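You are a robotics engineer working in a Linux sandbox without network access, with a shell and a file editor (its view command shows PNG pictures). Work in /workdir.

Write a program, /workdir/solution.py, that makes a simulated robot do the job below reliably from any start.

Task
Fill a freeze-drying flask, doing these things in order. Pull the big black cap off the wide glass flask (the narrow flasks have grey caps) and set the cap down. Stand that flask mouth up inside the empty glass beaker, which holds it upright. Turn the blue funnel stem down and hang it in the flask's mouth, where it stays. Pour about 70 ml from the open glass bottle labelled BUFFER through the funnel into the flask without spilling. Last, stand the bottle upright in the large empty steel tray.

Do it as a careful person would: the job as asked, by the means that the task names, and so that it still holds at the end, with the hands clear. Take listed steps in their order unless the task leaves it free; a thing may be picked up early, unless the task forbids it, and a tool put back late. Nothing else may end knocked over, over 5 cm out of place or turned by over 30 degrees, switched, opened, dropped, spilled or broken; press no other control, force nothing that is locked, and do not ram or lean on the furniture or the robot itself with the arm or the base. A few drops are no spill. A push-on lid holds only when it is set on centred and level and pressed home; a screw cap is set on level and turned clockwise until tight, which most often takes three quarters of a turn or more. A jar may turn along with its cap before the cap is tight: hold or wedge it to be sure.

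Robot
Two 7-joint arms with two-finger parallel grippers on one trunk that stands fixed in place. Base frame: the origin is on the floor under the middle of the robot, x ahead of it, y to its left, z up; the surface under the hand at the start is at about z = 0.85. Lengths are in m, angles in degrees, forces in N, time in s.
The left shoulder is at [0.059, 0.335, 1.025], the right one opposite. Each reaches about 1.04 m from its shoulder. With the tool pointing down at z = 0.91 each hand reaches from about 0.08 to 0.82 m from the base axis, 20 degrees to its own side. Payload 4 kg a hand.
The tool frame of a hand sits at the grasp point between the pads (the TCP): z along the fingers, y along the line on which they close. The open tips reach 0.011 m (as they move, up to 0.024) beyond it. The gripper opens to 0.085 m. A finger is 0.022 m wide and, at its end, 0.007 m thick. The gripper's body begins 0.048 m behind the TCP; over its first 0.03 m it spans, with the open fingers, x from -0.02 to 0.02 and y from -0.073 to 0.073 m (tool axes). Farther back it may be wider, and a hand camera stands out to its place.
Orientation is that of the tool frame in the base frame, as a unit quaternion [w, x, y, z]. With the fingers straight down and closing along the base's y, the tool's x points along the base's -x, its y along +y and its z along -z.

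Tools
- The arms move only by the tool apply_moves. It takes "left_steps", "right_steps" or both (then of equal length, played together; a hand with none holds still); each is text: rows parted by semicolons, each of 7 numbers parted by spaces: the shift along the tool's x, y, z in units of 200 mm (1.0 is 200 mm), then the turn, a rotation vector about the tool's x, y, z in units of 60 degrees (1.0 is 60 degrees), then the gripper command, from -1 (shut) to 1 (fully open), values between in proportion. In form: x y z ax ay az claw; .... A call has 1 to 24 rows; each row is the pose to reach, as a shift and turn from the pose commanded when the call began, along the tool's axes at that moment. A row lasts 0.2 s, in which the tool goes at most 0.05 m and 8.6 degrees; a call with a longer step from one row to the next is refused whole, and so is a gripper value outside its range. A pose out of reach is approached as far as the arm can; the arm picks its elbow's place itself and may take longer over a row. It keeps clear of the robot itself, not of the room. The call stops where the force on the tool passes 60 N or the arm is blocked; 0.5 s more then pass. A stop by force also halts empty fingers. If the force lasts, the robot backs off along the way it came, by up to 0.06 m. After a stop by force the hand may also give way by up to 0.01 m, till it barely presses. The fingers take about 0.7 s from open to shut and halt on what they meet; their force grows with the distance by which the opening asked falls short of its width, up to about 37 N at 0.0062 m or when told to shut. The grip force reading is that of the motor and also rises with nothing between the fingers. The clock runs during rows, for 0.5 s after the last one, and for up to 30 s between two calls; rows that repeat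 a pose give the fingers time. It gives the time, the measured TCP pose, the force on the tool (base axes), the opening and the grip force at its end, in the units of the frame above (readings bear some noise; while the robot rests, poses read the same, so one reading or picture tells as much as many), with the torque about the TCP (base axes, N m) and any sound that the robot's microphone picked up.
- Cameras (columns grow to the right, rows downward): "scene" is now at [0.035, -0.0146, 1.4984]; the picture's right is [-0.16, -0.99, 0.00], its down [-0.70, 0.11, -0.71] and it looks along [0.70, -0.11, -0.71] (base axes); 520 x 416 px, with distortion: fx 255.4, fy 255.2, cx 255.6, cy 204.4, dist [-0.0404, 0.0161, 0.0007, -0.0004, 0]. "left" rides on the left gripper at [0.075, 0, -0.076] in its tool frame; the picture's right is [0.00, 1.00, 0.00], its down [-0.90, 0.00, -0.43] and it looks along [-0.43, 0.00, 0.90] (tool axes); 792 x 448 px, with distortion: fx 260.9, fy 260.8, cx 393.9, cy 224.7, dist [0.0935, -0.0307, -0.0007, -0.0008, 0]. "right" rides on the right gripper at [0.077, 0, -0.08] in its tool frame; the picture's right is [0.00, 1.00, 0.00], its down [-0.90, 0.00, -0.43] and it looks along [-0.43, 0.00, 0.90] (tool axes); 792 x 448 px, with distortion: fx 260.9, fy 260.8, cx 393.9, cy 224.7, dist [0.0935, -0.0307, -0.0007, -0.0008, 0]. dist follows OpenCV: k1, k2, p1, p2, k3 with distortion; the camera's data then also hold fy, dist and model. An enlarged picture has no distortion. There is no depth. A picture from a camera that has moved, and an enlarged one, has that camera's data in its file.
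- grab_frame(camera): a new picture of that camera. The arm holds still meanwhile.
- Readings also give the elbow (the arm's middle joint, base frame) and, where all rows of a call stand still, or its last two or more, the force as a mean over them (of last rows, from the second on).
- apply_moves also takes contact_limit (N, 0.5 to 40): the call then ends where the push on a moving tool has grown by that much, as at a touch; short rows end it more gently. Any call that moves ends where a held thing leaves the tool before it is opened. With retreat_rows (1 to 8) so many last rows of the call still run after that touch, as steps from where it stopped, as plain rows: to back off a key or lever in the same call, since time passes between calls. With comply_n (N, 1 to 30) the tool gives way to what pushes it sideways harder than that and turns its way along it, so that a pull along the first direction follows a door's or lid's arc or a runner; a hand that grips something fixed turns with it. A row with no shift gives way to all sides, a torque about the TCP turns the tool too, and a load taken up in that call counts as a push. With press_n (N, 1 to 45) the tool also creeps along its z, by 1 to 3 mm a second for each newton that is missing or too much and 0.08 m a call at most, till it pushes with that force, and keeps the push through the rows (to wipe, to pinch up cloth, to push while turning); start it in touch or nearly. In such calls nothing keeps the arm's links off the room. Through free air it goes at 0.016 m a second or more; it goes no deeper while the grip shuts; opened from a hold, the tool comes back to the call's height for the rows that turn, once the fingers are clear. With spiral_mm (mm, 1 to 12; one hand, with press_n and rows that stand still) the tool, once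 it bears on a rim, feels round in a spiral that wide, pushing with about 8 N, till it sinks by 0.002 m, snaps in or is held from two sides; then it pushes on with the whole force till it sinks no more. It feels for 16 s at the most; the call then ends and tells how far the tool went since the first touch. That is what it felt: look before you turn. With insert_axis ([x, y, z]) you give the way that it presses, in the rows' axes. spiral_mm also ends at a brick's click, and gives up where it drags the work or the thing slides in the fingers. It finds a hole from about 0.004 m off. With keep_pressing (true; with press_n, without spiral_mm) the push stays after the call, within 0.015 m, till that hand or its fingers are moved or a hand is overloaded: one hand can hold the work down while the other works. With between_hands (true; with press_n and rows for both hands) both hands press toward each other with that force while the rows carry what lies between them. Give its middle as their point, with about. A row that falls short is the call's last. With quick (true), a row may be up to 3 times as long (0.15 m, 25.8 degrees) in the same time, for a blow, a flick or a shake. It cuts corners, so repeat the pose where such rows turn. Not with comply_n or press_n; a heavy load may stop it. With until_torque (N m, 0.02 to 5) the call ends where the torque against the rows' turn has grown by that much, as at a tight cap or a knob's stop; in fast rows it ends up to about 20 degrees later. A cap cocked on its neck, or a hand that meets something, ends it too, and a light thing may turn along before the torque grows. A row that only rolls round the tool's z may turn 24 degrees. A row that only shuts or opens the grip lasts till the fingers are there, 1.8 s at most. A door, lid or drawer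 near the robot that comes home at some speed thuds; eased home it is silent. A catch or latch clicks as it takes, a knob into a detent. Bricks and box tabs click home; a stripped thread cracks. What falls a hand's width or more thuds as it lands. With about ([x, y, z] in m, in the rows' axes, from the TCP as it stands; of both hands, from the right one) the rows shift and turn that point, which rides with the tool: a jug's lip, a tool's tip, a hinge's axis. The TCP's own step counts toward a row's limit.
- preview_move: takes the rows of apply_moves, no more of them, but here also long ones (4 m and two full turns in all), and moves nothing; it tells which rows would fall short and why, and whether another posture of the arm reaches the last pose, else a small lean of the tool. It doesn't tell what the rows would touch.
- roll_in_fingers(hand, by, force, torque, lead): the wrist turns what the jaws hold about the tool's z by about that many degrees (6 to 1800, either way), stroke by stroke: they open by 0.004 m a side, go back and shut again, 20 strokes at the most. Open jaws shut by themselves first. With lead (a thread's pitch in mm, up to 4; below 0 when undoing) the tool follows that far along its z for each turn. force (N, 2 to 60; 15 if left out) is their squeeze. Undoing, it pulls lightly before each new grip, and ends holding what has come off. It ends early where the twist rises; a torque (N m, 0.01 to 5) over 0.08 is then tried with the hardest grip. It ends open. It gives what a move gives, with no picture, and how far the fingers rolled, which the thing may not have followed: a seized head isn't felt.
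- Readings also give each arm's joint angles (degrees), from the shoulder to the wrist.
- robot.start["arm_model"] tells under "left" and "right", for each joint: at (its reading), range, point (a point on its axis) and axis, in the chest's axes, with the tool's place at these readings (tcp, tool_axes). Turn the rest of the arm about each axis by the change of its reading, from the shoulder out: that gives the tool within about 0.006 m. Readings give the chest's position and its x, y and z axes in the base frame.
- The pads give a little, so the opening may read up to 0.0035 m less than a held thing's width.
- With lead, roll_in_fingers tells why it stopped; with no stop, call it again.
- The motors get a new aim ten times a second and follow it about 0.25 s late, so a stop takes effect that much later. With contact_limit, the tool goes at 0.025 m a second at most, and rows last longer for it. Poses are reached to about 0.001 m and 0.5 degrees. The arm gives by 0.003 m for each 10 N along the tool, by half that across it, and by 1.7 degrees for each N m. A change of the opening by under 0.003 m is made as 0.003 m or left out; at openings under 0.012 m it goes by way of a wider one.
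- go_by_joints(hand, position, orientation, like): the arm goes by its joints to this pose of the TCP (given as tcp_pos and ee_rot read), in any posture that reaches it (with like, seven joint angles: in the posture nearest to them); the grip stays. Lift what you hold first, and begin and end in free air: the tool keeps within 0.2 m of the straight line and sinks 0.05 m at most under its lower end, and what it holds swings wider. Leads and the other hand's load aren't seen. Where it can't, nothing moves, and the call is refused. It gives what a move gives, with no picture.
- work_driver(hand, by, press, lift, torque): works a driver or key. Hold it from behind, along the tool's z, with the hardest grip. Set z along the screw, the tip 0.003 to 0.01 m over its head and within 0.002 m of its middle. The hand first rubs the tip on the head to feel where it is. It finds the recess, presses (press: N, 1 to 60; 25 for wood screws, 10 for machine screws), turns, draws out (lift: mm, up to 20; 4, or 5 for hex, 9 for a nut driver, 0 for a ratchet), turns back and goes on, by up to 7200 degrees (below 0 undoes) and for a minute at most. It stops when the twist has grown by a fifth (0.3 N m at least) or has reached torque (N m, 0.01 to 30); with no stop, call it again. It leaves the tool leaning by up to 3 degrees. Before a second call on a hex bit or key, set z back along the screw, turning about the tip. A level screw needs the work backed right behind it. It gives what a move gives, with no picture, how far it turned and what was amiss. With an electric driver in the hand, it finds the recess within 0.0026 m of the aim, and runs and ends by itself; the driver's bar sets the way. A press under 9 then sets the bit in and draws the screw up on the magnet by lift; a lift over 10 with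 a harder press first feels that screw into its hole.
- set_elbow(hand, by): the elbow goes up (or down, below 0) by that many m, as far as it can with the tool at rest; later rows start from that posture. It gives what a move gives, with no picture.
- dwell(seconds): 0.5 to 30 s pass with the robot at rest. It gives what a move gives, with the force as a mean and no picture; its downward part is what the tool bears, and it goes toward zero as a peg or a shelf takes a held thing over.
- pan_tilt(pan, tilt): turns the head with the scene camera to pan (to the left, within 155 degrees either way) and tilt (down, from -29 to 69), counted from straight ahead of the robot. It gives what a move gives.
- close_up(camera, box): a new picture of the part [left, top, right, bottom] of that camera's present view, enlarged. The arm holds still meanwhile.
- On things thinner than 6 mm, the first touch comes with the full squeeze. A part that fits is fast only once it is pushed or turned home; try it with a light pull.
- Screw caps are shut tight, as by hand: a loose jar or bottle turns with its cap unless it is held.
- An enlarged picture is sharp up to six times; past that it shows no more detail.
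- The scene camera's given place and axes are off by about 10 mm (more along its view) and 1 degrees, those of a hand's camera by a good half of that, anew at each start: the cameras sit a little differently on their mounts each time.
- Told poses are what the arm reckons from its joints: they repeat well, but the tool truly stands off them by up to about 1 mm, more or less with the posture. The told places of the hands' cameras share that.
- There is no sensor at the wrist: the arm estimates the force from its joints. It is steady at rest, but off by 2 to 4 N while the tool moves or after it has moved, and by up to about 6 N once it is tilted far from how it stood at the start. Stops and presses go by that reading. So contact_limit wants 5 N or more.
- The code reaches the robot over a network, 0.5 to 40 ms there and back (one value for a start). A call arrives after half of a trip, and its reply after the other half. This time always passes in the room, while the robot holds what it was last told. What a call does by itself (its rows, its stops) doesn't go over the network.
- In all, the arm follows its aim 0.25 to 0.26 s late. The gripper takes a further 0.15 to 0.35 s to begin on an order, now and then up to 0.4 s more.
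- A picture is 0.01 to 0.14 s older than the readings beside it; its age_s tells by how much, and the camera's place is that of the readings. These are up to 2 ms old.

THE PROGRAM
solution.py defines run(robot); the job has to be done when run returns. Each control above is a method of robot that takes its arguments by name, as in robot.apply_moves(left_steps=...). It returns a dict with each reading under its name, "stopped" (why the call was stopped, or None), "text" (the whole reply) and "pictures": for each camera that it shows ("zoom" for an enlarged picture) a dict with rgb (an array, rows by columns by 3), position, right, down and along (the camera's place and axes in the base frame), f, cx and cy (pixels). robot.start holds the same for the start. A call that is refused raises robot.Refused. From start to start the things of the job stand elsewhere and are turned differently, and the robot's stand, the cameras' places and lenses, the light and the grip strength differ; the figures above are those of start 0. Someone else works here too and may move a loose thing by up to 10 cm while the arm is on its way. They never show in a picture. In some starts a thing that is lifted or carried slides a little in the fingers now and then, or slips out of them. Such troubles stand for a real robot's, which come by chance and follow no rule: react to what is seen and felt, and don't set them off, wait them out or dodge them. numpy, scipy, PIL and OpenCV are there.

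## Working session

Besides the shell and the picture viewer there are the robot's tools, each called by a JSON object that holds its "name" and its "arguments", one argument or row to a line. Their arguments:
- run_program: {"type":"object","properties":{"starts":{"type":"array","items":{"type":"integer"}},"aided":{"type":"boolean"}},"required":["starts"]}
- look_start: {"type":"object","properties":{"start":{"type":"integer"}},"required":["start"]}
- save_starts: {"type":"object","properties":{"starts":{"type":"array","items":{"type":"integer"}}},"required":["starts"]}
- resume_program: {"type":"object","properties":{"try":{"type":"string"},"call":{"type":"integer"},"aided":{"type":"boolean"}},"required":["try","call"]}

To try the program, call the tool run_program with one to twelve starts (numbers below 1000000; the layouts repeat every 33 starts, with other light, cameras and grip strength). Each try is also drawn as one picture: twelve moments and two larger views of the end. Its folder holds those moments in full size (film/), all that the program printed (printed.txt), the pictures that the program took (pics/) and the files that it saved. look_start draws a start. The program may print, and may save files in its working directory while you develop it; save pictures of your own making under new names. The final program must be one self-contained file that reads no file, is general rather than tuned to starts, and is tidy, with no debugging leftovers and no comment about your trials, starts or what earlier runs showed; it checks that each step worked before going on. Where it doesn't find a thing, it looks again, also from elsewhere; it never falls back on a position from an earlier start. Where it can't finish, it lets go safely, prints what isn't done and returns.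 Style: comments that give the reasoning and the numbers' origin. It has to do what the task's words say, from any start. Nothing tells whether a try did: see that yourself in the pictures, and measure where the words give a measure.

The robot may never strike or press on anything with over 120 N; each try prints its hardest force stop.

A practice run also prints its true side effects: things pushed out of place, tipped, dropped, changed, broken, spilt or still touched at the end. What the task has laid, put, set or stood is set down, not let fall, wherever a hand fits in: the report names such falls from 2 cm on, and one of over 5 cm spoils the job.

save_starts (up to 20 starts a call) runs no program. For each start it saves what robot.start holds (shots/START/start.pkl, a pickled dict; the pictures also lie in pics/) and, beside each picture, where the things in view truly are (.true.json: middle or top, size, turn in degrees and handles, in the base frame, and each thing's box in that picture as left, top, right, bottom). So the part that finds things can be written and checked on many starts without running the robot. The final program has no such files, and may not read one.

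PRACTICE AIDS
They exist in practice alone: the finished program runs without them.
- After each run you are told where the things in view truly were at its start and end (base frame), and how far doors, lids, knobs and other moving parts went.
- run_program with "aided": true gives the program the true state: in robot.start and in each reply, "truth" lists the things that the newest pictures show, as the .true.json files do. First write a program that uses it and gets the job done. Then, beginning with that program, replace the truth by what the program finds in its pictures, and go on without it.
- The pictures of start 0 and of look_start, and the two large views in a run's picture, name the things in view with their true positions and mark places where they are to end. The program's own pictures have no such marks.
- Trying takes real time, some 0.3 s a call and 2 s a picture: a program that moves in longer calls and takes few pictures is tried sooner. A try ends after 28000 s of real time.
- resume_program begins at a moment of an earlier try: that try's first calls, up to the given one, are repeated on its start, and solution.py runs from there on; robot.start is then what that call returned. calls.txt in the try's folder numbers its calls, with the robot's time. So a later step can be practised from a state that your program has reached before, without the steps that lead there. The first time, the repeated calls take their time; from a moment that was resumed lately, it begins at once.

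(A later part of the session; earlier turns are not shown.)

```bash
cd /workdir && cat src/p2.py src/p3.py
```

```text
# ---------------------------------------------------------------- moving an arm

class NoWay(Trouble):
    """No clear way was found; the arm has not left the free air."""


class Slipped(Trouble):
    """The thing in a hand has left it."""


class Arm:
    """One arm: its readings, what it holds, and moves that are checked before they are made."""

    def __init__(self, cell, side):
        self.cell, self.side = cell, side
        self.opening = 0.085          # as last commanded; 0 means shut with full force
        self.load = None              # the Thing in the fingers
        self.hold = None              # its pose in the tool frame
        self.last_gap = 0.0
        self.ahead = None             # the joints along the path that was last planned
        self.mount = np.zeros(6)      # shift and turn of the camera off its told place
        self.lens = None              # a view of its camera, in the tool frame

    def reading(self, name):
        return self.cell.readings[f'{self.side}_{name}']

    @property
    def pose(self):
        w, x, y, z = self.reading('ee_rot')
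        return pose(self.reading('tcp_pos'), Rotation.from_quat([x, y, z, w]).as_matrix())

    @property
    def joints(self):
        return np.array(self.reading('joint angles'), float)

    @property
    def gap(self):
        return self.reading('finger_gap')

    # ---- what the arm takes up

    def balls(self, joints, gap=None):
        """Middles and radii of the arm's balls, and how many of them, first, are fingers and load."""
        T, elbow, wrist, _ = forward(self.side, joints)
        gap = self.gap if gap is None else gap
        front = finger_balls(gap)
        if self.load:
            load = self.load.shape.balls
            front = np.vstack([front, np.column_stack([carry(self.hold, load[:, :3]), load[:, 3]])])
        local = np.vstack([front, hand_balls(gap)])
        links = ([wrist + (elbow - wrist) * k / 5 for k in range(1, 6)]
                 + [elbow + (SHOULDER[self.side] - elbow) * k / 6 for k in range(1, 7)])
        middles = np.concatenate([carry(T, local[:, :3]), np.stack(links, -2)], -2)
        return middles, np.concatenate([local[:, 3], np.full(len(links), 0.056)]), len(front)

    def solid(self, joints=None):
        """The arm as it stands, or all that it sweeps in a row of postures."""
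        middles, radii, _ = self.balls(self.joints[None] if joints is None else joints)
        return Balls(middles.reshape(-1, 3), np.tile(radii, len(middles)))

    def clearance(self, joints, solids, touchable=(), gap=None):
        """The least distance to the solids; fingers and load may meet the touchable ones."""
        middles, radii, front = self.balls(joints, gap)
        # Against its own upper arm, only the hand counts: the links adjoin it.
        own = np.linalg.norm(middles[..., :-13, None, :] - middles[..., None, -4:, :], axis=-1)
        room = [(own - radii[:-13, None] - radii[-4:]).min((-1, -2))]
        room += [(s.distance(middles) - radii).min(-1) for s in solids]
        room += [(s.distance(middles[..., front:, :]) - radii[front:]).min(-1) for s in touchable]
        return np.min(room, 0)

    # ---- planning

    def weigh(self, paths, costs, solids, touchable, gap):
        """Try each path (poses in a row) from each posture at its first pose.

        Returns the path's number and the joints along it for all that fit, best first.
        """
        firsts = [postures(self.side, path[0]) for path in paths]
        which = np.repeat(np.arange(len(paths)), [len(f) for f in firsts])
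        traces = np.concatenate(firsts)[:, None]
        room, slack = np.ones(len(which)), np.full(len(which), 90.0)
        stations = [paths[:, 0]]
        for A, B in itertools.pairwise(paths.swapaxes(0, 1)):
            n = steps_between(A, B, 0.035, 12)
            stations += [between(A, B, k / n) for k in range(1, n + 1)]
        for T in stations:
            if len(which) == 0:
                return []
            joints, short = follow(self.side, traces[:, -1], T[which])
            room = np.minimum(room, self.clearance(joints, solids, touchable, gap))
            slack = np.minimum(slack, joint_room(joints))
            # A joint that leaps in one short step marks a singular posture.
            keep = (room > 0) & (slack > 5) & (short < 0.003) & (abs(joints - traces[:, -1]).max(1) < 25)
            traces = np.concatenate([traces, joints[:, None]], 1)
            which, traces, room, slack = (a[keep] for a in (which, traces, room, slack))
        # A cost of 1 is worth 10 mm of clearance under 40 mm (3 mm under 12 mm), 10 degrees of
        # joint room under 25, 0.25 m of elbow height or 200 degrees of joint travel.
        cost = (costs[which] + np.maximum(0.04 - room, 0) / 0.01 + np.maximum(0.012 - room, 0) / 0.004
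                + np.maximum(25 - slack, 0) / 10 - forward(self.side, traces)[1][..., 2].min(1) / 0.25
                + abs(traces[:, 0] - self.joints).max(1) / 200)
        return [(which[i], traces[i]) for i in np.argsort(cost)]

    def route(self, goal):
        """Postures that lead to the goal joints in straight joint moves, high over all things."""
        start, solids = self.joints, self.cell.overhead(self)
        need = min(0.03, *self.clearance(np.array([start, goal]), solids)) - 0.004

        def clear(a, b):
            n = max(3, math.ceil(abs(a - b).max() / 6))
            way = np.linspace(a, b, n)
            if self.load:
                lean = angle_between((forward(self.side, way)[0] @ self.hold)[:, :3, 2], UP)
                if lean.max() > self.load.shape.most_lean:
                    return False
            return self.clearance(way, solids).min() > need

        if clear(start, goal):
            return [goal]
        # Otherwise go by way of one posture near the middle, trying the shortest ways first.
        middle = between(*forward(self.side, np.array([start, goal]))[0], 0.5)
        vias = [RANDOM.normal((start + goal) / 2, 25, (150, 7))]
        for _ in range(12):
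            place = middle[:3, 3] + RANDOM.normal([0, 0, 0.08], 0.08)
            vias.append(postures(self.side, pose(place, turn(UP, RANDOM.normal(0, 35)) @ middle[:3, :3])))
        vias = np.concatenate(vias)
        vias = vias[(joint_room(vias) > 10) & (self.clearance(vias, solids) > need + 0.01)]
        length = np.linalg.norm(vias - start, axis=1) + np.linalg.norm(vias - goal, axis=1)
        for via in vias[np.argsort(length)[:80]]:
            if clear(start, via) and clear(via, goal):
                return [via, goal]
        return None

    def reach(self, choices, path, room=None, gap=None):
        """Go to the first pose of the best path, in a posture that suits the rest of it.

        `choices` maps each argument of `path` to its cost.  `room` is what Cell.room gives;
        without it the whole path has to lie high over the things.  Returns the choice made.
        """
        self.rise()
        keys = list(choices)
        paths = np.array([path(key) for key in keys])
        solids, touchable = room or (self.cell.overhead(self), [])
        # After a trouble, chance gets a say, so that the next try is made and seen from elsewhere.
        costs = np.array(list(choices.values())) + RANDOM.normal(0, 0.5 * self.cell.troubles, len(keys))
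        ways = self.weigh(paths, costs, solids, touchable, gap) if keys else []
        for number, trace in ways[:40]:
            vias = self.route(trace[0])
            if vias is None:
                continue
            try:
                for via in vias[:-1]:
                    self.swing(via)
                self.swing(trace[0], paths[number, 0])
            except self.cell.robot.Refused:
                continue
            self.ahead = trace
            return keys[number]
        raise NoWay(f'the {self.side} arm has no clear way to where it is needed')

    def go(self, T):
        self.reach({0: 0}, lambda _: [T])

    # ---- moving

    def swing(self, goal, T=None):
        """A straight joint move, halved until each part is one that go_by_joints takes as it is."""
        start = self.joints
        places = forward(self.side, np.linspace(start, goal, 13))[0][:, :3, 3]
        astray = np.linalg.norm(places - np.linspace(places[0], places[-1], 13), axis=1).max()
        sink = min(places[0, 2], places[-1, 2]) - places[:, 2].min()
        if astray > 0.14 or sink > 0.03:           # its limits are 0.2 and 0.05 m
            self.swing((start + goal) / 2)
            return self.swing(goal, T)
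        T = forward(self.side, goal)[0] if T is None else T
        x, y, z, w = Rotation.from_matrix(T[:3, :3]).as_quat().tolist()
        self.cell.note(self.cell.robot.go_by_joints(
            hand=self.side, position=T[:3, 3].tolist(), orientation=[w, x, y, z], like=goal.tolist()))
        self.check_load()
        if self.cell.readings['stopped']:
            raise Trouble(f"the {self.side} arm was stopped: {self.cell.readings['stopped']}")

    def rows(self, poses, **options):
        """One apply_moves call through these poses; tells whether it ran to its end."""
        local = inverse(self.pose) @ np.array(poses)
        turns = np.degrees(Rotation.from_matrix(local[:, :3, :3]).as_rotvec())
        claw = np.full(len(local), self.opening / 0.085 * 2 - 1)
        table = np.column_stack([local[:, :3, 3] / 0.2, turns / 60, claw])
        text = '; '.join(' '.join(f'{v:.5f}' for v in row) for row in table)
        self.cell.note(self.cell.robot.apply_moves(**{f'{self.side}_steps': text}, **options))
        self.check_load()
        return not self.cell.readings['stopped']

    def slide(self, *poses, step=0.025, degrees=6.0, feel=None):
        """Move straight through the poses.  With `feel` (N) a touch ends it and gives False."""
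        way = [self.pose]
        for T in poses:
            n = steps_between(way[-1], T, step, degrees)
            way += [between(way[-1], T, k / n) for k in range(1, n + 1)]
        for i in range(1, len(way), 24):
            if not self.rows(way[i:i + 24], **({'contact_limit': feel} if feel else {})):
                if feel:
                    return False
                raise Trouble(f"the {self.side} arm was stopped: {self.cell.readings['stopped']}")
        if np.linalg.norm((self.pose - way[-1])[:3, 3]) > 0.012:
            raise Trouble(f'the {self.side} arm fell short of a pose')
        return True

    def shift(self, by, **options):
        return self.slide(moved(self.pose, by), **options)

    def rise(self):
        """Back away from the other hand, and lift hand and load out of the height at which things stand."""
        if not self.load and self.clearance(self.joints, [self.cell.other(self).solid()]) < 0.01:
            self.slide(backed(self.pose, 0.07))
        middles, radii, _ = self.balls(self.joints)
        lack = TABLE + TALLEST + 0.02 - (middles[:-11, 2] - radii[:-11]).min()
        if lack > 0:
            self.shift(UP * (lack + 0.012))

    def set_opening(self, opening):
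        self.opening = opening
        self.rows([self.pose] * 3)

    def grip(self, thing, width, T):
        """Shut on a thing of that width at pose T; open again and give False if the gap says otherwise."""
        before = self.opening
        self.set_opening(0.0)
        if not width - 0.005 < self.gap < width + 0.004:      # the pads give by up to 3.5 mm
            self.set_opening(before)
            return False
        self.load, self.hold = thing, inverse(self.pose) @ T
        self.last_gap, thing.pose = self.gap, T
        return True

    def release(self, opening=0.085):
        self.load = None
        self.set_opening(opening)

    def placing(self, place, heading, up=UP):
        """The tool pose, fingers toward `heading`, that has the load's foot at `place`, its axis along `up`."""
        fingers = heading_of(inverse(self.hold)[:3, 2])
        return pose(place, axes_of(up, level(heading)) @ turn(UP, -fingers)) @ inverse(self.hold)

    def check_load(self):
        """Carry the load's pose along, and notice if it is gone."""
        if not self.load:
            return
        self.load.pose = self.pose @ self.hold
        if self.cell.readings['stopped'] or self.gap < self.last_gap - 0.002:
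            stopped = self.cell.readings['stopped']
            self.cell.note({**self.cell.robot.dwell(seconds=1.0), 'stopped': stopped})    # empty fingers shut
        self.last_gap = self.gap
        if self.gap < 0.0015:
            thing, self.load = self.load, None
            thing.lost = thing is not self.cell.other(self).load
            raise Slipped(f'the {thing.name} slipped out of the {self.side} hand')


# ---------------------------------------------------------------- pictures

class View:
    """A hand camera's picture, with the camera's pose and all that may hide something in it.

    The black `hands` spoil any line that crosses them, even from behind.  The `screens` (Balls,
    by thing or arm) only hide what lies behind them.
    """

    def __init__(self, picture, tool_pose, mount, hands, screens):
        u, _, vt = np.linalg.svd(np.column_stack([picture[k] for k in ('right', 'down', 'along')]))
        self.told, self.tool = pose(picture['position'], u @ vt), tool_pose
        self.focal = np.array([picture['f'], picture.get('fy', picture['f'])], float)
        self.centre = np.array([picture['cx'], picture['cy']], float)
        self.distortion = np.array(picture.get('dist', np.zeros(5)), float)
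        self.rgb, self.hands, self.screens = np.ascontiguousarray(picture['rgb']), hands, screens
        # Logarithms make contrasts independent of brightness and colour cast; the 12 tames
        # the grain in black parts.
        red, green, blue = np.moveaxis(np.log(self.rgb.astype(np.float32) + 12), 2, 0)
        self.layers = {'grey': (red + green + blue) / 3, 'blue': blue - (red + green) / 2,
                       'brown': red - green}
        self.set_mount(mount)

    def set_mount(self, mount):
        self.pose = self.told @ nudge(mount)
        h, w = self.rgb.shape[:2]
        grid = np.mgrid[1.5:h:4, 1.5:w:4][::-1].transpose(1, 2, 0)
        to_balls = self.hands.middles - self.eye
        far = np.linalg.norm(to_balls, axis=1)
        seen = far > self.hands.radii + 0.02          # not the camera's own housing and stalk
        edge = np.sqrt(1 - (1.15 * self.hands.radii[seen] / far[seen]) ** 2)
        covered = (self.rays(grid.reshape(-1, 2)) @ unit(to_balls[seen]).T > edge).any(1)
        free = cv2.morphologyEx((~covered).reshape(grid.shape[:2]).astype(np.uint8),
                                cv2.MORPH_OPEN, np.ones((7, 7), np.uint8))
        self.layers['free'] = cv2.resize(free, (w, h), interpolation=cv2.INTER_NEAREST).astype(np.float32)

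    @property
    def eye(self):
        return self.pose[:3, 3]

    def on_hand(self):
        """The same view with the tool frame as its base frame."""
        view = copy.copy(self)
< truncated lines 304-426 >
..., axis=0)
        normals = unit(runs[:, ::-1] * [1, -1])
        # A band of the surface faces the eye where the cosine of the azimuth, times this
        # slope, passes this offset.
        slope = normals[:, 0] * away
        offset = (normals * (self.profile[:-1] - [0, height])).sum(1)
        marks = []
        for k, (r, z) in enumerate(self.profile[:-1]):
            if abs(offset[k]) < slope[k]:                 # the band has two silhouette lines
                n = max(1, round(np.linalg.norm(runs[k]) / 0.003))
                shares = (np.arange(n)[:, None] + 0.5) / n
                for side in (1, -1):
                    out = level(side * math.degrees(math.acos(offset[k] / slope[k])))
                    along = out * runs[k, 0] + UP * runs[k, 1]
                    marks.append([out * r + UP * z + along * shares, np.tile(along, (n, 1)),
                                  np.tile(out * normals[k, 0] + UP * normals[k, 1], (n, 1))])
            if k > 0 and (k > 1 or self.ends[0]) and (k < len(runs) - 1 or self.ends[1]):
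                out = circle(max(12, round(2 * np.pi * r / 0.003)))      # a corner ring, in part
                out = out[(out[:, 0] * slope[k - 1] > offset[k - 1]) != (out[:, 0] * slope[k] > offset[k])]
                both = normals[k - 1] + normals[k]
                marks.append([out * r + UP * z, np.cross(UP, out), out * both[0] + UP * both[1]])
        points, tangents, outward = (np.concatenate([np.zeros((0, 3))] + [m[i] for m in marks]) @ spin.T
                                     for i in range(3))
        # Keep the points beside which the sight passes the whole body.
        sight = unit(points - eye)
        across = unit(np.cross(sight, tangents))
        across *= np.sign((across * outward).sum(1))[:, None]
        ray = (points + 0.001 * across)[:, None] + sight[:, None] * np.linspace(-0.12, 0.12, 81)[:, None]
        body = np.interp(ray[..., 2], self.profile[1:-1, 1], self.profile[1:-1, 0], left=0, right=0)
        keep = ~(np.hypot(ray[..., 0], ray[..., 1]) < body).any(1)
        if self.kind == 'edge':       # seen end on, a glass wall is lost behind cap, rim and shoulder
            keep &= abs(sight[:, 2]) < 0.92
        return points[keep], unit(tangents[keep]), across[keep]


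@dataclass
class Match:
    """A fitted pose; per part of the shape, how well the pictures show it (0 to 1) and in how many views."""
    pose: np.ndarray
    scores: np.ndarray
    cover: np.ndarray

    @property
    def merit(self):
        """For choosing among fits: the first part counts double, and a mere glimpse less."""
        worth = self.scores * self.cover / (self.cover + 0.25)
        return worth[0] + worth.sum()


def read_across(view, part, T, reach, masked=True):
    """Read a picture across a part's lines, up to `reach` m to either side.

    Returns the points, the change of their place in the readings per metre of shift, the
    readings as 0 to 1 for a line at each place, and the share of the part that is in view.
    """
    points, tangents, outward = part.seen_from(at(inverse(T), *view.eye))
    if len(points) < 4:
        return None
    points, tangents, outward = carry(T, points), tangents @ T[:3, :3].T, outward @ T[:3, :3].T
    pixels = view.pixels(points)
    gain = np.stack([view.pixels(points + e * 1e-4) - pixels for e in np.eye(3)], -1) / 1e-4
    along = unit((gain @ tangents[..., None])[..., 0])
    across = along[:, ::-1] * [1, -1]
    out = np.cross(unit(points - view.eye), tangents)
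    out *= np.sign((out * outward).sum(1))[:, None]
    across *= np.where(((gain @ out[..., None])[..., 0] * across).sum(1) < 0, -1, 1)[:, None]
    gain = (across[:, None] @ gain)[:, 0]
    if masked:
        keep = view.shows(points)
    else:
        keep = ((pixels > 2) & (pixels < np.array(view.rgb.shape[1::-1]) - 3)).all(1)
    if keep.sum() < 4:
        return None
    points, pixels, along, across, gain, outward = (
        a[keep] for a in (points, pixels, along, across, gain, outward))
    scale = np.median(np.linalg.norm(gain, axis=1))                   # pixels per metre
    half = part.width * abs((gain * outward).sum(1))[:, None] / 2     # half the line's width
    places = np.arange(-int(2 * reach * scale) - 8, int(2 * reach * scale) + 9) / 2
    layer, half_sure = KINDS[part.kind]
    slide = np.clip(0.0007 * scale, 1.0, 2.0)

    def read(extra, shifts=(-1, 0, 1)):               # averaged along the line, against grain
        line = pixels[:, None] + (places + extra)[..., None] * across[:, None]
        values = sum(view.sample(layer, line + k * slide * along[:, None]) for k in shifts) / len(shifts)
        return gaussian_filter1d(values, max(1.0, float(np.median(half))), axis=1, mode='nearest')

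    contrast = evidence(part.kind, read(-half - 1.3), read(0.0), read(half + 1.3))
    if part.kind == 'edge':           # clutter has steps every way; a line has none along itself
        contrast = np.maximum(contrast - gaussian_filter1d(abs(read(0.0, (2,)) - read(0.0, (-2,))), 2), 0)
    # Strong lines count little more than clear ones, and each keeps a sharp peak.
    peak = maximum_filter1d(contrast, 9, axis=1)
    return points, gain * 2, contrast ** 2 / ((peak + 1e-6) * (peak + half_sure)), keep.mean()


def fit(parts, T, views, spread, frame=None, masked=True):
    """Move pose T until the parts' lines lie on those of the pictures.

    `spread` gives how far T may be off, as three shifts (m) and three turns (degrees) along
    and about the axes of `frame`; by default the base axes at the thing.  The search draws
    random changes and closes in on the best, so that stray lines do not hold it.
    """
    frame = pose(T[:3, 3]) if frame is None else frame
    spread = np.concatenate([spread[:3], np.radians(spread[3:])])
    total, start = np.zeros(6), T
    for share in (1.0, 0.3, 0.1, 0.0):
        rows, tables, owners, cover = [], [], [], np.zeros(len(parts))
        for view, (number, part) in itertools.product(views, enumerate(parts)):
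            reach = 2.5 * share * (spread[:3].max() + 0.08 * spread[3:].max())
            found = read_across(view, part, T, reach, masked)
            if found:
                points, gain, table, seen = found
                rows.append(np.hstack([gain @ frame[:3, :3],
                                       np.cross(points - frame[:3, 3], gain) @ frame[:3, :3]]) * spread)
                tables.append(table)
                owners += [number] * len(points)
                cover[number] += seen
        if not rows:
            return Match(T, np.zeros(len(parts)), cover)
        middle = max(t.shape[1] for t in tables) // 2 + 1
        table = np.vstack([np.pad(t, ((0, 0), (middle - t.shape[1] // 2,) * 2)) for t in tables])
        rows, every = np.vstack(rows), np.arange(len(table))
        if share == 0:
            best = table[:, middle - 2:middle + 3].max(1)             # within a pixel
            counts = np.bincount(owners, minlength=len(parts))
            return Match(T, np.bincount(owners, best, len(parts)) / np.maximum(counts, 1), cover)
        mean, scatter = np.zeros(6), np.eye(6) * share ** 2
        for _ in range(12):
            draws = RANDOM.multivariate_normal(mean, scatter, 300, method='cholesky')
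            places = draws @ rows.T
            blurred = cv2.GaussianBlur(table, (0, 0), max(0.8, 0.3 * np.median(places.std(0))), sigmaY=0.01)
            blurred /= max(blurred.max(), 1e-6)
            worth = blurred[every, np.clip(np.rint(places).astype(int) + middle, 0, 2 * middle)].sum(1)
            elite = draws[np.argsort(1.5 * ((draws + total) ** 2).sum(1) - worth)[:36]]
            mean, scatter = elite.mean(0), 0.8 * np.cov(elite.T) + 0.2 * scatter
        total += mean
        T = frame @ nudge(total * spread) @ inverse(frame) @ start


def search(part, rest, views, turns=(0,), around=None, count=20):
    """Likely poses of a thing that lies as at pose `rest`, but elsewhere on the bench and turned.

    The pictures are laid onto the level plane through the part, in cells of 2 mm, and the part's
    lines as seen from above are tried at every cell.
    """
    low, high = ((0.2, -0.68), (1.04, 0.68)) if around is None else (around[:2] - 0.22, around[:2] + 0.22)
    cell, ways = 0.002, 24
    points, _, outward = part.seen_from(at(inverse(rest), 0, 0, 30))
    points, outward = carry(rest, points), outward @ rest[:3, :3].T
    grid = np.mgrid[low[0]:high[0]:cell, low[1]:high[1]:cell].transpose(1, 2, 0)
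    plane = np.dstack([grid, np.full(grid.shape[:2], points[:, 2].mean())])
    layer, half_sure = KINDS[part.kind]
    pixels = [view.pixels(plane) for view in views]
    values = np.array([view.sample(layer, p) for view, p in zip(views, pixels)])
    frees = np.array([cv2.erode(view.sample('free', p), np.ones((5, 5))) for view, p in zip(views, pixels)])
    if part.kind in ('dark', 'blue'):
        # A solid body stands out of the plane, so each view shows it over other cells.  Those
        # that it covers in all views are its cross-section.
        sign = 1 if part.kind == 'dark' else -1
        values = sign * np.where(frees > 0.99, sign * values, -9).max(0, keepdims=True)
        frees = cv2.erode((frees > 0.99).any(0).astype(np.float32), np.ones((5, 5)))[None]
    maps, weight = np.zeros((ways, *grid.shape[:2]), np.float32), frees.sum(0) + 0.5
    for on, free in zip(values, frees):
        for k, (dx, dy, _) in enumerate(circle(ways) * 1.8):
            inside, outside = (cv2.warpAffine(on, np.array([[1, 0, s * dy], [0, 1, s * dx]]), on.shape[::-1])
                               for s in (1, -1))
            contrast = evidence(part.kind, inside, on, outside)
            maps[k] += cv2.dilate(contrast / (contrast + half_sure), np.ones((2, 2))) * free
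    if part.kind == 'edge':
        maps -= np.roll(maps, ways // 4, 0)           # as much across as along is clutter
    margin = math.ceil(np.hypot(points[:, 0], points[:, 1]).max() / cell) + 1
    maps = np.pad(maps / weight, ((0, 0), (margin, margin), (margin, margin)))
    best, best_turn = np.zeros_like(weight), np.zeros_like(weight)
    sides = np.rint(np.arctan2(outward[:, 1], outward[:, 0]) * 2 / np.pi) % 4
    for degrees in turns:
        R = turn(UP, degrees)
        cells, facing = np.rint(points @ R.T / cell).astype(int) + margin, outward @ R.T
        score = np.ones_like(weight)
        for side in np.unique(sides):                 # a product: one strong edge alone is not the thing
            found = [maps[round(heading_of(out) * ways / 360) % ways, i:i + len(score), j:j + score.shape[1]]
                     for (i, j, _), out in zip(cells[sides == side], facing[sides == side])]
            score *= np.maximum(sum(found) / len(found), 0) + 0.02
        best_turn[score > best] = degrees
        best = np.maximum(best, score)
    poses = []
    for _ in range(count):
        i, j = np.unravel_index(best.argmax(), best.shape)
        poses.append(pose([*grid[i, j], 0], turn(UP, best_turn[i, j])) @ rest)
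        best[max(i - 8, 0):i + 9, max(j - 8, 0):j + 9] = 0
    return poses


# ---------------------------------------------------------------- the cameras' true places

def pad_edges(gap):
    """The edges of the open finger pads that the hand's own camera sees, in the tool frame."""
    segments = []
    for s in (1, -1):
        face, near, far = s * gap / 2, s * (gap / 2 + 0.0012), s * (gap / 2 + 0.006)
        segments += [((0.011, near, 0.0070), (0.011, far, 0.0070), (1, 0, 1)),          # tip, upper side
                     ((0.006, face, 0.0107), (-0.006, face, 0.0107), (0, -s, 1)),       # tip, inner side
                     ((-0.011, face, 0.005), (-0.011, face, -0.022), (-1, -s, 0)),      # lower edge
                     ((0.011, near, 0.004), (0.011, near, -0.024), (0, s, 0)),          # rubber to metal
                     ((0.011, near, -0.0268), (0.011, far, -0.0268), (1, 0, 1))]        # rear end
    return straight_lines('dark', segments, 0.0015)


def measure_mount(views, gap):
    """Shift and turn of a hand camera off its told place, from views taken with open fingers.

    The rays to one mark from two views must lie in a plane with the line between the two
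    camera places.  That gives the turn well but the shift only to 2 mm, which the sight of
    the hand's own pads then narrows down.
    """
    sift = cv2.SIFT_create(2500, contrastThreshold=0.012, enable_precise_upscale=True)
    marks = []
    for view in views:
        mask = cv2.erode(view.layers['free'].astype(np.uint8), np.ones((21, 21), np.uint8))
        points, looks = sift.detectAndCompute(cv2.cvtColor(view.rgb, cv2.COLOR_RGB2GRAY), mask)
        marks.append((view.bearings([p.pt for p in points]), looks))
    index, bearings = [], []
    for i, j in itertools.combinations(range(len(views)), 2):
        for best, second in cv2.BFMatcher().knnMatch(marks[i][1], marks[j][1], k=2):
            if best.distance < 0.75 * second.distance:
                index.append((i, j))
                bearings.append((marks[i][0][best.queryIdx], marks[j][0][best.trainIdx]))
    if len(index) < 40:
        raise Trouble('too few marks in view to measure the camera')
    told, bearings = np.array([v.told for v in views])[np.array(index)], np.array(bearings)
    in_tool = inverse(views[0].tool) @ views[0].told
    pads = None                       # where the camera sees the middle between the pads

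    def misses(mount, keep=slice(None)):              # in pixels
        cameras = told[keep] @ nudge(mount)
        rays = (cameras[..., :3, :3] @ bearings[keep][..., None])[..., 0]
        normals = np.cross(unit(cameras[:, :1, :3, 3] - cameras[:, 1:, :3, 3]), rays)
        return views[0].focal[0] * (normals[:, 0] * rays[:, 1]).sum(1) / np.sqrt((normals ** 2).sum((1, 2)))

    def pulls(mount):                 # a weak one to the told place; 0.1 mm at the pads counts as 0.3 pixels
        at_pads = np.zeros(3) if pads is None else at(in_tool @ nudge(mount), *pads) / 0.0001
        return 0.3 * np.concatenate([mount / spread, at_pads])

    mount, spread = np.zeros(6), np.array([0.02] * 3 + [0.03] * 3)
    for limit, with_pads in ((20, False), (6, False), (2, False), (2, True), (1.2, True)):
        keep = abs(misses(mount)) < limit
        if with_pads:
            for view in views:
                view.set_mount(mount)
            match = fit([pad_edges(gap)], pose(), [v.on_hand() for v in views],
                        [0.003] * 3 + [0] * 3, masked=False)
            if match.scores[0] > 0.3:
                pads = at(inverse(in_tool @ nudge(mount)), *match.pose[:3, 3])
        # The logarithm keeps wrong matches from pulling hard.
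        mount = least_squares(
            lambda m: np.concatenate([np.sign(e := misses(m, keep)) * limit / 3
                                      * np.sqrt(np.log1p((3 * e / limit) ** 2)), pulls(m)]),
            mount, x_scale=spread).x
    for view in views:
        view.set_mount(mount)
    return mount
```

```bash
cd /workdir && sed -n 40,172p src/p3.py
```

```text
    def eye(self):
        return self.pose[:3, 3]

    def on_hand(self):
        """The same view with the tool frame as its base frame."""
        view = copy.copy(self)
        view.pose = inverse(self.tool) @ self.pose
        return view

    def of(self, thing):
        """The same view for looking at a thing, which must not count as hiding itself."""
        view = copy.copy(self)
        view.screens = {owner: balls for owner, balls in self.screens.items() if owner is not thing}
        return view

    def pixels(self, points):
        local = (np.asarray(points) - self.eye) @ self.pose[:3, :3]
        depth = np.maximum(local[..., 2], 1e-3)
        x, y = local[..., 0] / depth, local[..., 1] / depth
        k1, k2, p1, p2, k3 = self.distortion
        r2 = np.minimum(x * x + y * y, 3.2)           # the lens model holds only inside the picture
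        bulge = 1 + r2 * (k1 + r2 * (k2 + r2 * k3))
        return np.stack([x * bulge + 2 * p1 * x * y + p2 * (r2 + 2 * x * x),
                         y * bulge + 2 * p2 * x * y + p1 * (r2 + 2 * y * y)], -1) * self.focal + self.centre

    def bearings(self, pixels):
        """Unit rays through pixels, in the camera's own axes."""
        K = np.diag([*self.focal, 1.0])
        K[:2, 2] = self.centre
        flat = cv2.undistortPointsIter(np.asarray(pixels, float).reshape(-1, 1, 2), K, self.distortion,
                                       None, None, (cv2.TERM_CRITERIA_COUNT, 12, 0)).reshape(-1, 2)
        return unit(np.column_stack([flat, np.ones(len(flat))]))

    def rays(self, pixels):
        return self.bearings(pixels) @ self.pose[:3, :3].T

    def sample(self, layer, pixels):
        """A layer's values at pixels (n, m, 2); 'free' is 0 outside the picture."""
        border = cv2.BORDER_CONSTANT if layer == 'free' else cv2.BORDER_REPLICATE
        return cv2.remap(self.layers[layer], np.clip(pixels, -9999, 9999).astype(np.float32), None,
                         cv2.INTER_LINEAR, borderMode=border)

    def shows(self, points):
        shown = self.sample('free', self.pixels(points[None]))[0] > 0.99
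        sights = points - self.eye
        for balls in self.screens.values():
            middles = balls.middles - self.eye
            along = unit(sights) @ middles.T
            before = (0 < along) & (along < np.linalg.norm(sights, axis=1)[:, None])
            shown &= ~(before & ((middles ** 2).sum(1) - along ** 2 < balls.radii ** 2)).any(1)
        return shown


# ---------------------------------------------------------------- fitting outlines

# The kinds of line that things show in a picture: the layer to read, and the contrast
# (a difference of logarithms) that counts as half sure.
KINDS = {'rim': ('grey', 0.12),       # a thin dark line, as the cut edge of glass
         'shine': ('grey', 0.08),     # a thin bright line, as a rolled steel edge
         'dark': ('grey', 0.30),      # darker inside than outside
         'blue': ('blue', 0.25),      # bluer inside
         'brown': ('brown', 0.05),    # redder inside
         'edge': ('grey', 0.10)}      # any step, as at the side of glass or steel


def evidence(kind, inside, on, outside):
    """The contrast that three samples across a line give for that kind of line."""
    if kind == 'rim':
        return np.maximum(np.minimum(inside, outside) - on, 0)
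    if kind == 'shine':
        return np.maximum(on - np.maximum(inside, outside), 0)
    if kind == 'edge':
        return abs(inside - outside)
    return np.maximum(outside - inside if kind == 'dark' else inside - outside, 0)


class Lines:
    """Lines fixed on a thing, as points with tangents and outward directions."""

    def __init__(self, kind, points, tangents, outward, width=0.0):
        self.kind, self.width = kind, width
        self.marks = np.array(points, float), unit(tangents), unit(outward)

    def seen_from(self, eye):
        return self.marks


def circle(count):
    angles = np.linspace(0, 2 * np.pi, count, endpoint=False)
    return np.column_stack([np.cos(angles), np.sin(angles), np.zeros(count)])


def rim(radius, z, width, kind='rim'):
    out = circle(60)
    return Lines(kind, out * radius + UP * z, np.cross(UP, out), out, width)


def straight_lines(kind, segments, spacing, width=0.0):
    """Lines from (start, end, outward) triples."""
    points, tangents, outward = [], [], []
    for a, b, out in np.array(segments, float):
        n = max(2, round(np.linalg.norm(b - a) / spacing))
        points += [a + (b - a) * (k + 0.5) / n for k in range(n)]
        tangents += [b - a] * n
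        outward += [out] * n
    return Lines(kind, points, tangents, outward, width)


def rounded_oblong(kind, half_sizes, corner, z, width):
    ways = np.arange(0, 360, 30)
    segments = []
    for a, b in zip(ways, ways + 30):                 # three chords make a corner
        middle = np.sign(level(a + 15)) * [half_sizes[0] - corner, half_sizes[1] - corner, 0] + UP * z
        segments.append((middle + corner * level(a), middle + corner * level(b), level(a + 15)))
    segments += [(segments[k - 1][1], segments[k][0], level(ways[k])) for k in (0, 3, 6, 9)]
    return straight_lines(kind, segments, 0.007, width)


class Outline:
    """The silhouette of a round body, given by its (radius, height) profile from foot to top."""

    def __init__(self, kind, profile, ends=(True, True)):
        self.kind, self.width, self.ends = kind, 0.0, ends
        self.profile = np.array([(0, profile[0][1]), *profile, (0, profile[-1][1])], float)

    def seen_from(self, eye):
        away, height = max(math.hypot(*eye[:2]), 1e-6), eye[2]
        spin = turn(UP, heading_of(eye))
        runs = np.diff(self.profile, axis=0)
        normals = unit(runs[:, ::-1] * [1, -1])
        # A band of the surface faces the eye where the cosine of the azimuth, times this
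        # slope, passes this offset.
        slope = normals[:, 0] * away
```

```bash
cd /workdir && cat src/p4.py src/p5.py
```

```text
# ---------------------------------------------------------------- the things

@dataclass(eq=False)
class Shape:
    """What a thing looks like and takes up.  Its z is its axis and its origin its foot."""
    parts: list                       # lines to fit, the most telling first
    balls: np.ndarray                 # x, y, z, radius
    radius: float
    height: float
    sure: float = 0.35                # the least score of the first part that counts as seen
    sought: int = 0                   # the part to search the bench for
    turns: range = range(1)           # those about its axis at which it looks different
    most_lean: float = 180.0          # while it is carried


def beads(*rows):
    return np.array([(0, 0, z, r) for r, z in rows])


def hoop(radius, z, ball, count):
    return np.column_stack([circle(count) * radius + UP * z, np.full(count, ball)])


# Profiles are (radius, height), read off enlarged pictures of the things.
FLASK_SIDE = [(0.015, 0.0), (0.021, 0.0035), (0.0255, 0.0095), (0.0285, 0.017), (0.0295, 0.025), (0.0295, 0.097)]
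CAP_SIDE = [(0.0345, 0.0), (0.0345, 0.0195), (0.018, 0.0205), (0.018, 0.054)]
CAP_SEAT = 0.108                      # height of the cap's lower edge on the flask

FLASK = Shape([rim(0.0248, 0.119, 0.002), Outline('edge', FLASK_SIDE, (True, False))],
              beads((0.0295, 0.026), (0.0295, 0.05), (0.0295, 0.075), (0.028, 0.1)), 0.0295, 0.119,
              sure=0.25, sought=1)
CAP = Shape([Outline('dark', CAP_SIDE)],
            np.vstack([hoop(0.023, 0.011, 0.013, 8), beads((0.019, 0.038))]), 0.0345, 0.054, sure=0.45)
CAPPED_FLASK = Shape([Outline('dark', [(r, z + CAP_SEAT) for r, z in CAP_SIDE]), FLASK.parts[1]],
                     np.vstack([FLASK.balls, CAP.balls + [0, 0, CAP_SEAT, 0]]), 0.0345, 0.162, sure=0.39)
BEAKER = Shape([rim(0.0347, 0.095, 0.002), Outline('edge', [(0.0355, 0.003), (0.0355, 0.09)], (False, False))],
               beads(), 0.039, 0.095, sure=0.3)
FUNNEL = Shape([Outline('blue', [(0.0575, 0.0), (0.0575, 0.004), (0.0085, 0.07), (0.006, 0.125)])],
               np.vstack([hoop(0.05, 0.006, 0.01, 14), [[0.068, 0, 0.002, 0.012]],
                          beads((0.032, 0.022), (0.018, 0.05), (0.01, 0.08), (0.009, 0.1), (0.008, 0.118))]),
               0.0575, 0.125)
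BOTTLE = Shape([rim(0.017, 0.136, 0.003),
                Outline('edge', [(0.035, 0.005), (0.035, 0.085), (0.0185, 0.112), (0.0185, 0.134)], (False, False))],
               np.vstack([hoop(0.022, 0.012, 0.014, 8),
                          beads((0.035, 0.04), (0.035, 0.06), (0.035, 0.078), (0.0195, 0.12))]),
               0.035, 0.136, most_lean=25.0)
TRAY = Shape([rounded_oblong('shine', (0.102, 0.062), 0.016, 0.021, 0.002),
              rounded_oblong('edge', (0.1035, 0.0635), 0.0175, 0.021, 0.0)], beads(), 0.12, 0.022,
             turns=range(0, 180, 5))
# The near right corner of the cardboard sheet that is taped to the bench.
SHEET = Shape([straight_lines('brown', [((0, 0.01, 0), (0, 0.25, 0), (-1, 0, 0)),
                                        ((0.01, 0, 0), (0.25, 0, 0), (0, -1, 0))], 0.008)], beads(), 0, 0.004,
              turns=range(-20, 21, 2))


def lying(height, slope):
    """The pose of a thing on its side: its foot this high over the bench, its axis this many degrees up."""
    return pose([0, 0, TABLE + height], turn([0, 1, 0], 90 - slope))


STANDING, ON_SHEET = pose([0, 0, TABLE]), pose([0, 0, TABLE + 0.004])
# The ways in which things come to rest.  They follow from the profiles: on its side, a thing
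# rolls on its two widest rings.
RESTS = {CAPPED_FLASK: [lying(0.032, 3)], FLASK: [lying(0.0315, 0)], BOTTLE: [STANDING],
         FUNNEL: [STANDING, lying(0.055, -22.4)],
         CAP: [ON_SHEET, lying(0.056, -90), lying(0.0365, 0), lying(0.0415, -25.6)]}


@dataclass(eq=False)
class Thing:
    name: str
    shape: Shape
    rest: np.ndarray                  # how it lies on the bench, at x = y = 0 and not turned
    pose: np.ndarray = None
    base: 'Thing' = None              # what it stands or hangs in
    lost: bool = False                # it has dropped; its pose is where it was last held

    @property
    def place(self):
        return self.pose[:3, 3]

    @property
    def axis(self):
        return self.pose[:3, 2]

    @property
    def middle(self):
        return at(self.pose, 0, 0, self.shape.height / 2)

    def solid(self):
        if len(self.shape.balls) == 0:
            return Column(self.place, self.shape.radius, self.place[2] + self.shape.height)
        return Balls(carry(self.pose, self.shape.balls[:, :3]), self.shape.balls[:, 3])

    def seen(self, match, share=1.0):
        return match.cover[0] > 0.45 * share and match.scores[0] > self.shape.sure * share

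    def glimpsed(self, match):
        """Enough to believe that it is still there: a fainter first part, or a clear second one."""
        return self.seen(match, 0.6) or ((match.cover[1:] > 0.5) & (match.scores[1:] > 0.4)).any()

    def fit(self, T, views, spread, frame=None):
        return fit(self.shape.parts, T, [view.of(self) for view in views], spread, frame)

    def turns(self, rest):
        """The turns about the vertical at which it looks different."""
        return self.shape.turns if abs(rest[2, 2]) > 0.99 else range(0, 360, 10)

    def settle(self, T, views):
        """Fit it near T as it lies on the bench.

        Its height is known, and must not creep from fit to fit, unless it has dropped: then it
        may have come to lie on something.
        """
        middle = pose(at(T, 0, 0, self.shape.height / 2))
        if self.lost:
            return self.fit(T, views, [0.008, 0.008, 0.006, 6, 6, 8], middle)
        spread = [0.005, 0.005, 0.0005, 0, 0, 4 * (len(self.turns(T)) > 1)]
        return self.fit(moved(T, UP * (self.rest - T)[2, 3]), views, spread, middle)

    def find(self, views, near=None):
        """Search the views for it, all over or near its former pose; tells whether it was found."""
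        part, around = self.shape.parts[self.shape.sought], None if near is None else near[:3, 3]
        guesses = np.array([search(part, rest, views, self.turns(rest), around)
                            for rest in (RESTS[self.shape] if self.lost else [self.rest])]).swapaxes(0, 1)
        same = None if near is None or self.lost else self.settle(near, views)
        for batch in (guesses[:4], guesses[4:])[:1 + (len(views) > 2)]:
            matches = (self.settle(T, views) for T in np.concatenate(batch))
            best = max(filter(self.seen, matches), key=lambda m: m.merit, default=None)
            if same and self.glimpsed(same) and (best is None or same.merit > 0.9 * best.merit):
                best = same
            if best:
                self.adopt(best.pose, views)
                if self.lost:
                    self.rest, self.lost = moved(self.pose, self.place * [-1, -1, 0]), False
                return True
        return False

    def adopt(self, T, views):
        """Take a fitted pose.  The funnel's is spun so that its x points at the tab."""
        if self.shape is FUNNEL:
            blue = np.zeros(72)
            for view in views:
                tab = view.pixels(carry(T, np.concatenate([circle(72) * r for r in (0.064, 0.071)])))[None]
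                share = np.clip(view.sample('blue', tab) / 0.5, 0, 1) * view.sample('free', tab)
                behind = covers_cone(T, view.eye, np.concatenate([circle(72) * r for r in (0.064, 0.071)]))
                blue += (share[0] * ~behind).reshape(2, 72).min(0)
            blue = gaussian_filter1d(blue, 1.5, mode='wrap')
            if blue.max() > np.median(blue) + 0.3:
                T = T @ pose(axes=turn(UP, 5.0 * blue.argmax()))
        self.pose = T


def covers_cone(T, eye, points):
    """Whether the sight of points, given in a funnel's frame, is in line with its body."""
    sight = unit(points - at(inverse(T), *eye))
    ray = points[:, None] + sight[:, None] * np.linspace(-0.16, 0.16, 161)[:, None]
    profile = FUNNEL.parts[0].profile[1:-1]
    body = np.interp(ray[..., 2], profile[:, 1], profile[:, 0] + 0.003, left=0, right=0)
    return (np.hypot(ray[..., 0], ray[..., 1]) < body).any(1)


# ---------------------------------------------------------------- the work cell

def camera_at(target, heading, elevation, distance, roll=0):
    """The tool pose whose camera sees a target from this way and this far, clear of the fingers.

    The camera looks 25.5 degrees toward the fingers; the target is put 12 degrees off its axis.
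    With a roll of 180 the camera hangs under the hand, and so gets lower.
    """
    axes = tool(heading, elevation - 13.5 * math.cos(math.radians(roll)), roll)
    return pose(target - distance * tool(heading, elevation)[:, 2] - axes @ [0.077, 0, -0.08], axes)


# Looks over the bench as (x, y, heading, elevation, distance).  Together they cover all that
# the arms reach, each place from two or more sides, and turn each camera enough to measure it.
SURVEY = {'left': [(0.50, 0.32, 0, 70, 0.44), (0.52, 0.08, -25, 70, 0.42), (0.66, 0.10, -80, 58, 0.38),
                   (0.78, 0.08, -45, 78, 0.36), (0.78, 0.12, -15, 50, 0.42), (0.74, 0.16, 30, 68, 0.38)],
          'right': [(0.50, -0.42, 0, 72, 0.44), (0.52, -0.16, 25, 70, 0.42), (0.66, 0.04, 65, 52, 0.42),
                    (0.76, 0.0, 30, 66, 0.38), (0.74, -0.08, -15, 62, 0.40), (0.68, -0.30, -12, 50, 0.45)]}
PARK = {'left': pose([0.30, 0.56, 1.22], tool(0, 60)), 'right': pose([0.30, -0.56, 1.22], tool(0, 60))}
# How far a load may be off its reckoned hold, as shifts and turns in the tool's axes.  Clamped
# across, it mostly slides along the pads or swings about y; pinched by its wall, it also rocks.
CLAMPED, PINCHED = (0.005, 0.0015, 0.005, 1.5, 6, 1.5), (0.004, 0.002, 0.004, 5, 6, 5)


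class Cell:
    """The robot, the things around it, and the ways to look at them."""

    def __init__(self, robot):
        self.robot, self.readings, self.sounds = robot, robot.start, ''
        self.left, self.right = Arm(self, 'left'), Arm(self, 'right')
        self.flask = Thing('wide flask', CAPPED_FLASK, RESTS[CAPPED_FLASK][0])
        self.cap = Thing('black cap', CAP, ON_SHEET)
        self.beaker = Thing('beaker', BEAKER, STANDING)
        self.funnel = Thing('funnel', FUNNEL, STANDING)
        self.bottle = Thing('bottle', BOTTLE, STANDING)
        self.tray = Thing('tray', TRAY, STANDING)
        self.sheet = Thing('cardboard sheet', SHEET, ON_SHEET)
        self.things = [self.flask, self.cap, self.beaker, self.funnel, self.bottle, self.tray]
        # Until the sheet is found, all far room to the sides counts as taken.
        self.furniture = [Block(((0.64, -1), (2, -0.33)), 1.27), Block(((0.72, 0.44), (2, 1)), 1.27)]
        self.clutter = None
        self.troubles = 0                 # in the present step
        self.doubted = []                 # things to look for before the next try
        self.cleared = []                 # those that were looked for to no purpose

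    def note(self, reply):
        self.readings = reply
        self.sounds += str(reply.get('heard') or '')

    def other(self, arm):
        return self.right if arm is self.left else self.left

    def placed(self):
        """The things that are known and in no hand."""
        return [t for t in self.things if t.pose is not None and not t.lost
                and t not in (self.left.load, self.right.load)]

    # ---- what is in the way

    def overhead(self, arm):
        return [bench_up_to(TALLEST), MAST, self.other(arm).solid(), *self.furniture,
                *(t.solid() for t in self.placed())]

    def room(self, arm, *touched, clutter=True):
        """What a low move must miss: (with all of the arm, with all but its fingers and load)."""
        solids = [MAST, self.other(arm).solid(), *self.furniture, *([self.clutter] if clutter else []),
                  *(t.solid() for t in self.placed() if t not in touched)]
        # Up to 28 mm lie the small things: the bottle's cap, the tray's wall.
        return solids, [bench_up_to(0.028), *(t.solid() for t in touched if t in self.placed())]

    # ---- looking

    def look(self, arm, target=None, size=0.2):
        """A picture; with a target, an enlarged one of `size` m around it."""
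        if target is None:
            picture = self.robot.grab_frame(camera=arm.side)['pictures'][arm.side]
        else:
            target = at(inverse(arm.pose), *target)
            limit = np.array(arm.lens.rgb.shape[1::-1])
            half = min(size / 2 * arm.lens.focal[0] / np.linalg.norm(target - arm.lens.eye), limit[1] / 2 - 1)
            middle = np.clip(arm.lens.pixels(target), half, limit - 1 - half)
            box = np.concatenate([middle - half, middle + half]).round().astype(int).tolist()
            picture = self.robot.close_up(camera=arm.side, box=box)['pictures']['zoom']
        balls = np.vstack([np.column_stack([carry(a.pose, b[:, :3]), b[:, 3]]) for a in (self.left, self.right)
                           for b in (finger_balls(a.gap), hand_balls(a.gap))])
        screens = {t: t.solid() for t in [*self.placed(), self.left.load, self.right.load] if t and len(t.shape.balls)}
        screens[self.other(arm)] = self.other(arm).solid()
        return View(picture, arm.pose, arm.mount, Balls(balls[:, :3], balls[:, 3]), screens)

    def tour(self, arm):
        """Views from the survey's poses, as far as the arm gets there."""
        for x, y, *way in SURVEY[arm.side]:
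            try:
                arm.go(camera_at(np.array([x, y, TABLE]), *way))
            except NoWay:
                continue
            yield self.look(arm)

    def circle_round(self, arm, target):
        """Views of a place from up to three sides."""
        choices = {key: key[2] / 0.1 for key in itertools.product(range(-180, 180, 20), (50, 65, 80), (0.36, 0.44))}
        for _ in range(3):
            try:
                heading, *_ = arm.reach(choices, lambda key: [camera_at(target, *key)])
            except NoWay:
                return
            yield self.look(arm)
            choices = {key: cost for key, cost in choices.items() if level(key[0]) @ level(heading) < 0.7}

    def park(self, arm):
        """Take an arm out of the way; a load keeps its lean."""
        place = PARK[arm.side][:3, 3]
        if np.linalg.norm(arm.pose[:3, 3] - place) < 0.02:
            return
        if arm.load:
            arm.rise()
            axes = arm.pose[:3, :3]
            arm.reach({spin: 0 for spin in range(-180, 180, 20)}, lambda spin: [pose(place, turn(UP, spin) @ axes)])
        else:
            arm.go(PARK[arm.side])

    def survey(self):
        views = []
        self.park(self.right)
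        for arm in (self.left, self.right):
            own = list(self.tour(arm))
            arm.mount = measure_mount(own, arm.gap)
            arm.lens = own[0].on_hand()
            views += own
            self.park(arm)
        for thing in (self.sheet, self.flask, self.beaker, self.funnel, self.bottle, self.tray):
            if not thing.find(views):
                self.hunt(thing)
        self.furnish()

    def furnish(self):
        """The dryer (body, door, handle), the carton and the small parts, measured from the sheet's corner."""
        corner = self.sheet.pose @ pose(axes=turn(UP, 4.4))
        self.furniture = [Block(((0.178, -0.65), (0.7, -0.158)), 1.22, corner),
                          Block(((0.153, -0.65), (0.2, -0.170)), 1.18, corner),
                          Block(((0.105, -0.46), (0.2, -0.385)), 1.12, corner),
                          Block(((0.21, 0.68), (0.6, 1.0)), 1.26, corner)]
        self.clutter = Block(((0.11, 0.29), (0.7, 0.9)), TABLE + 0.06, corner)

    def hunt(self, thing):
        """Look for a thing with each hand: first round its last known place, then all over the bench."""
        last = thing.pose
        place = np.zeros(3) if last is None else np.array([*last[:2, 3], TABLE + 0.03])
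        arms = [arm for arm in (self.left, self.right) if not arm.load] or [self.right]
        arms.sort(key=lambda arm: np.linalg.norm(SHOULDER[arm.side] - place))
        for near, arm in itertools.product([None] if last is None else [last, None], arms):
            self.park(self.other(arm))
            if not arm.load:
                arm.rise()
                arm.set_opening(0.085)
            if thing.find(list(self.tour(arm) if near is None else self.circle_round(arm, place)), near):
                break
        else:
            self.cleared.append(thing)
            raise Trouble(f'the {thing.name} was not found')
        if last is not None and np.linalg.norm(thing.place - last[:3, 3]) < 0.015:
            self.cleared.append(thing)
        for rider in self.things:
            if rider.base is thing:
                rider.pose = moved(rider.pose, thing.place - last[:3, 3])
        self.park(arm)

    def confirm(self, thing, views):
        """Update a thing on the bench (or None) from new views, and see that its neighbours are in place."""
        for other in self.placed():
            if other is thing:
                last, middle = thing.pose, thing.middle
                if not thing.find(views, last) or np.linalg.norm(thing.middle - middle) > 0.015:
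                    thing.pose = last             # after a move, one sight is too little to go by
                    self.doubted.append(thing)
            elif other.base is None and other not in (self.tray, *self.cleared):      # the tray is in nobody's way
                match = other.settle(other.pose, views)
                if match.cover[0] > 0.7 and not other.glimpsed(match):
                    self.doubted.append(other)
        if self.doubted:
            raise Trouble(f'the {self.doubted[0].name} is not where it was')

    def make_sure(self, check, target):
        """Whether `check` passes on the present views or, failing that, on views from other sides."""
        if check([self.look(self.left), self.look(self.right)]):
            return True
        for arm in (self.left, self.right):
            if not arm.load:
                self.park(self.other(arm))
                if check(list(self.circle_round(arm, target))):
                    return True
        return False

    def gauge(self, arm, views):
        """Measure how the load sits in the fingers; tells whether the views show it."""
        load, spread = arm.load, PINCHED if arm.gap < 0.012 else CLAMPED

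        def best_of(slides, swings):
            changes = (nudge([x, 0, z, 0, math.radians(s), 0]) for x in slides for z in slides for s in swings)
            return max((load.fit(arm.pose @ change @ arm.hold, views, spread, arm.pose) for change in changes),
                       key=lambda match: match.merit)

        match = best_of([0], (-8, 0, 8))
        # A rim alone can fit in a wrong pose; sides that are in their place score over 0.3.
        if not load.seen(match) or ((match.cover[1:] > 0.3) & (match.scores[1:] < 0.3)).any():
            far = best_of(np.linspace(-0.028, 0.028, 5), range(-30, 31, 15))      # all that the pads allow
            if load.seen(far) and far.merit > 1.1 * match.merit:
                match = far
            elif not load.glimpsed(match):
                return False
        load.adopt(match.pose, views)
        arm.hold = inverse(arm.pose) @ load.pose
        return True

    def watch(self, arm, target, elevation, across=None):
        """Bring an idle hand's camera to see a target past the other arm, and out of its way.

        It looks down by about `elevation` and, if it can, square to the heading `across`.
        """
        worker = self.other(arm)
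        swept = worker.solid(np.vstack([worker.ahead[::2], worker.ahead[-1:]]))
        screens = [worker.solid(worker.ahead[[0, -1]]), *self.furniture,
                   *(t.solid() for t in self.placed() if np.linalg.norm((t.place - target)[:2]) > 0.03)]
        choices = {}
        for heading, lift, distance in itertools.product(range(-180, 180, 15), (0, 10, 20), (0.30, 0.38, 0.46, 0.56)):
            sight = target - tool(heading, elevation + lift)[:, 2] * np.linspace(0.1, distance, 12)[:, None]
            free = min(s.distance(sight).min() for s in screens)
            skew = 0 if across is None else 3 * (level(heading) @ level(across)) ** 2
            for roll in (0, 180)[:1 + (elevation + lift < 45)] * bool(free > 0.01):
                choices[heading, elevation + lift, distance, roll] = (
                    skew + distance / 0.12 + lift / 8 + max(0.05 - free, 0) / 0.015 + roll / 360)
        arm.reach(choices, lambda key: [camera_at(target, *key)], (self.overhead(arm) + [swept], []))
```

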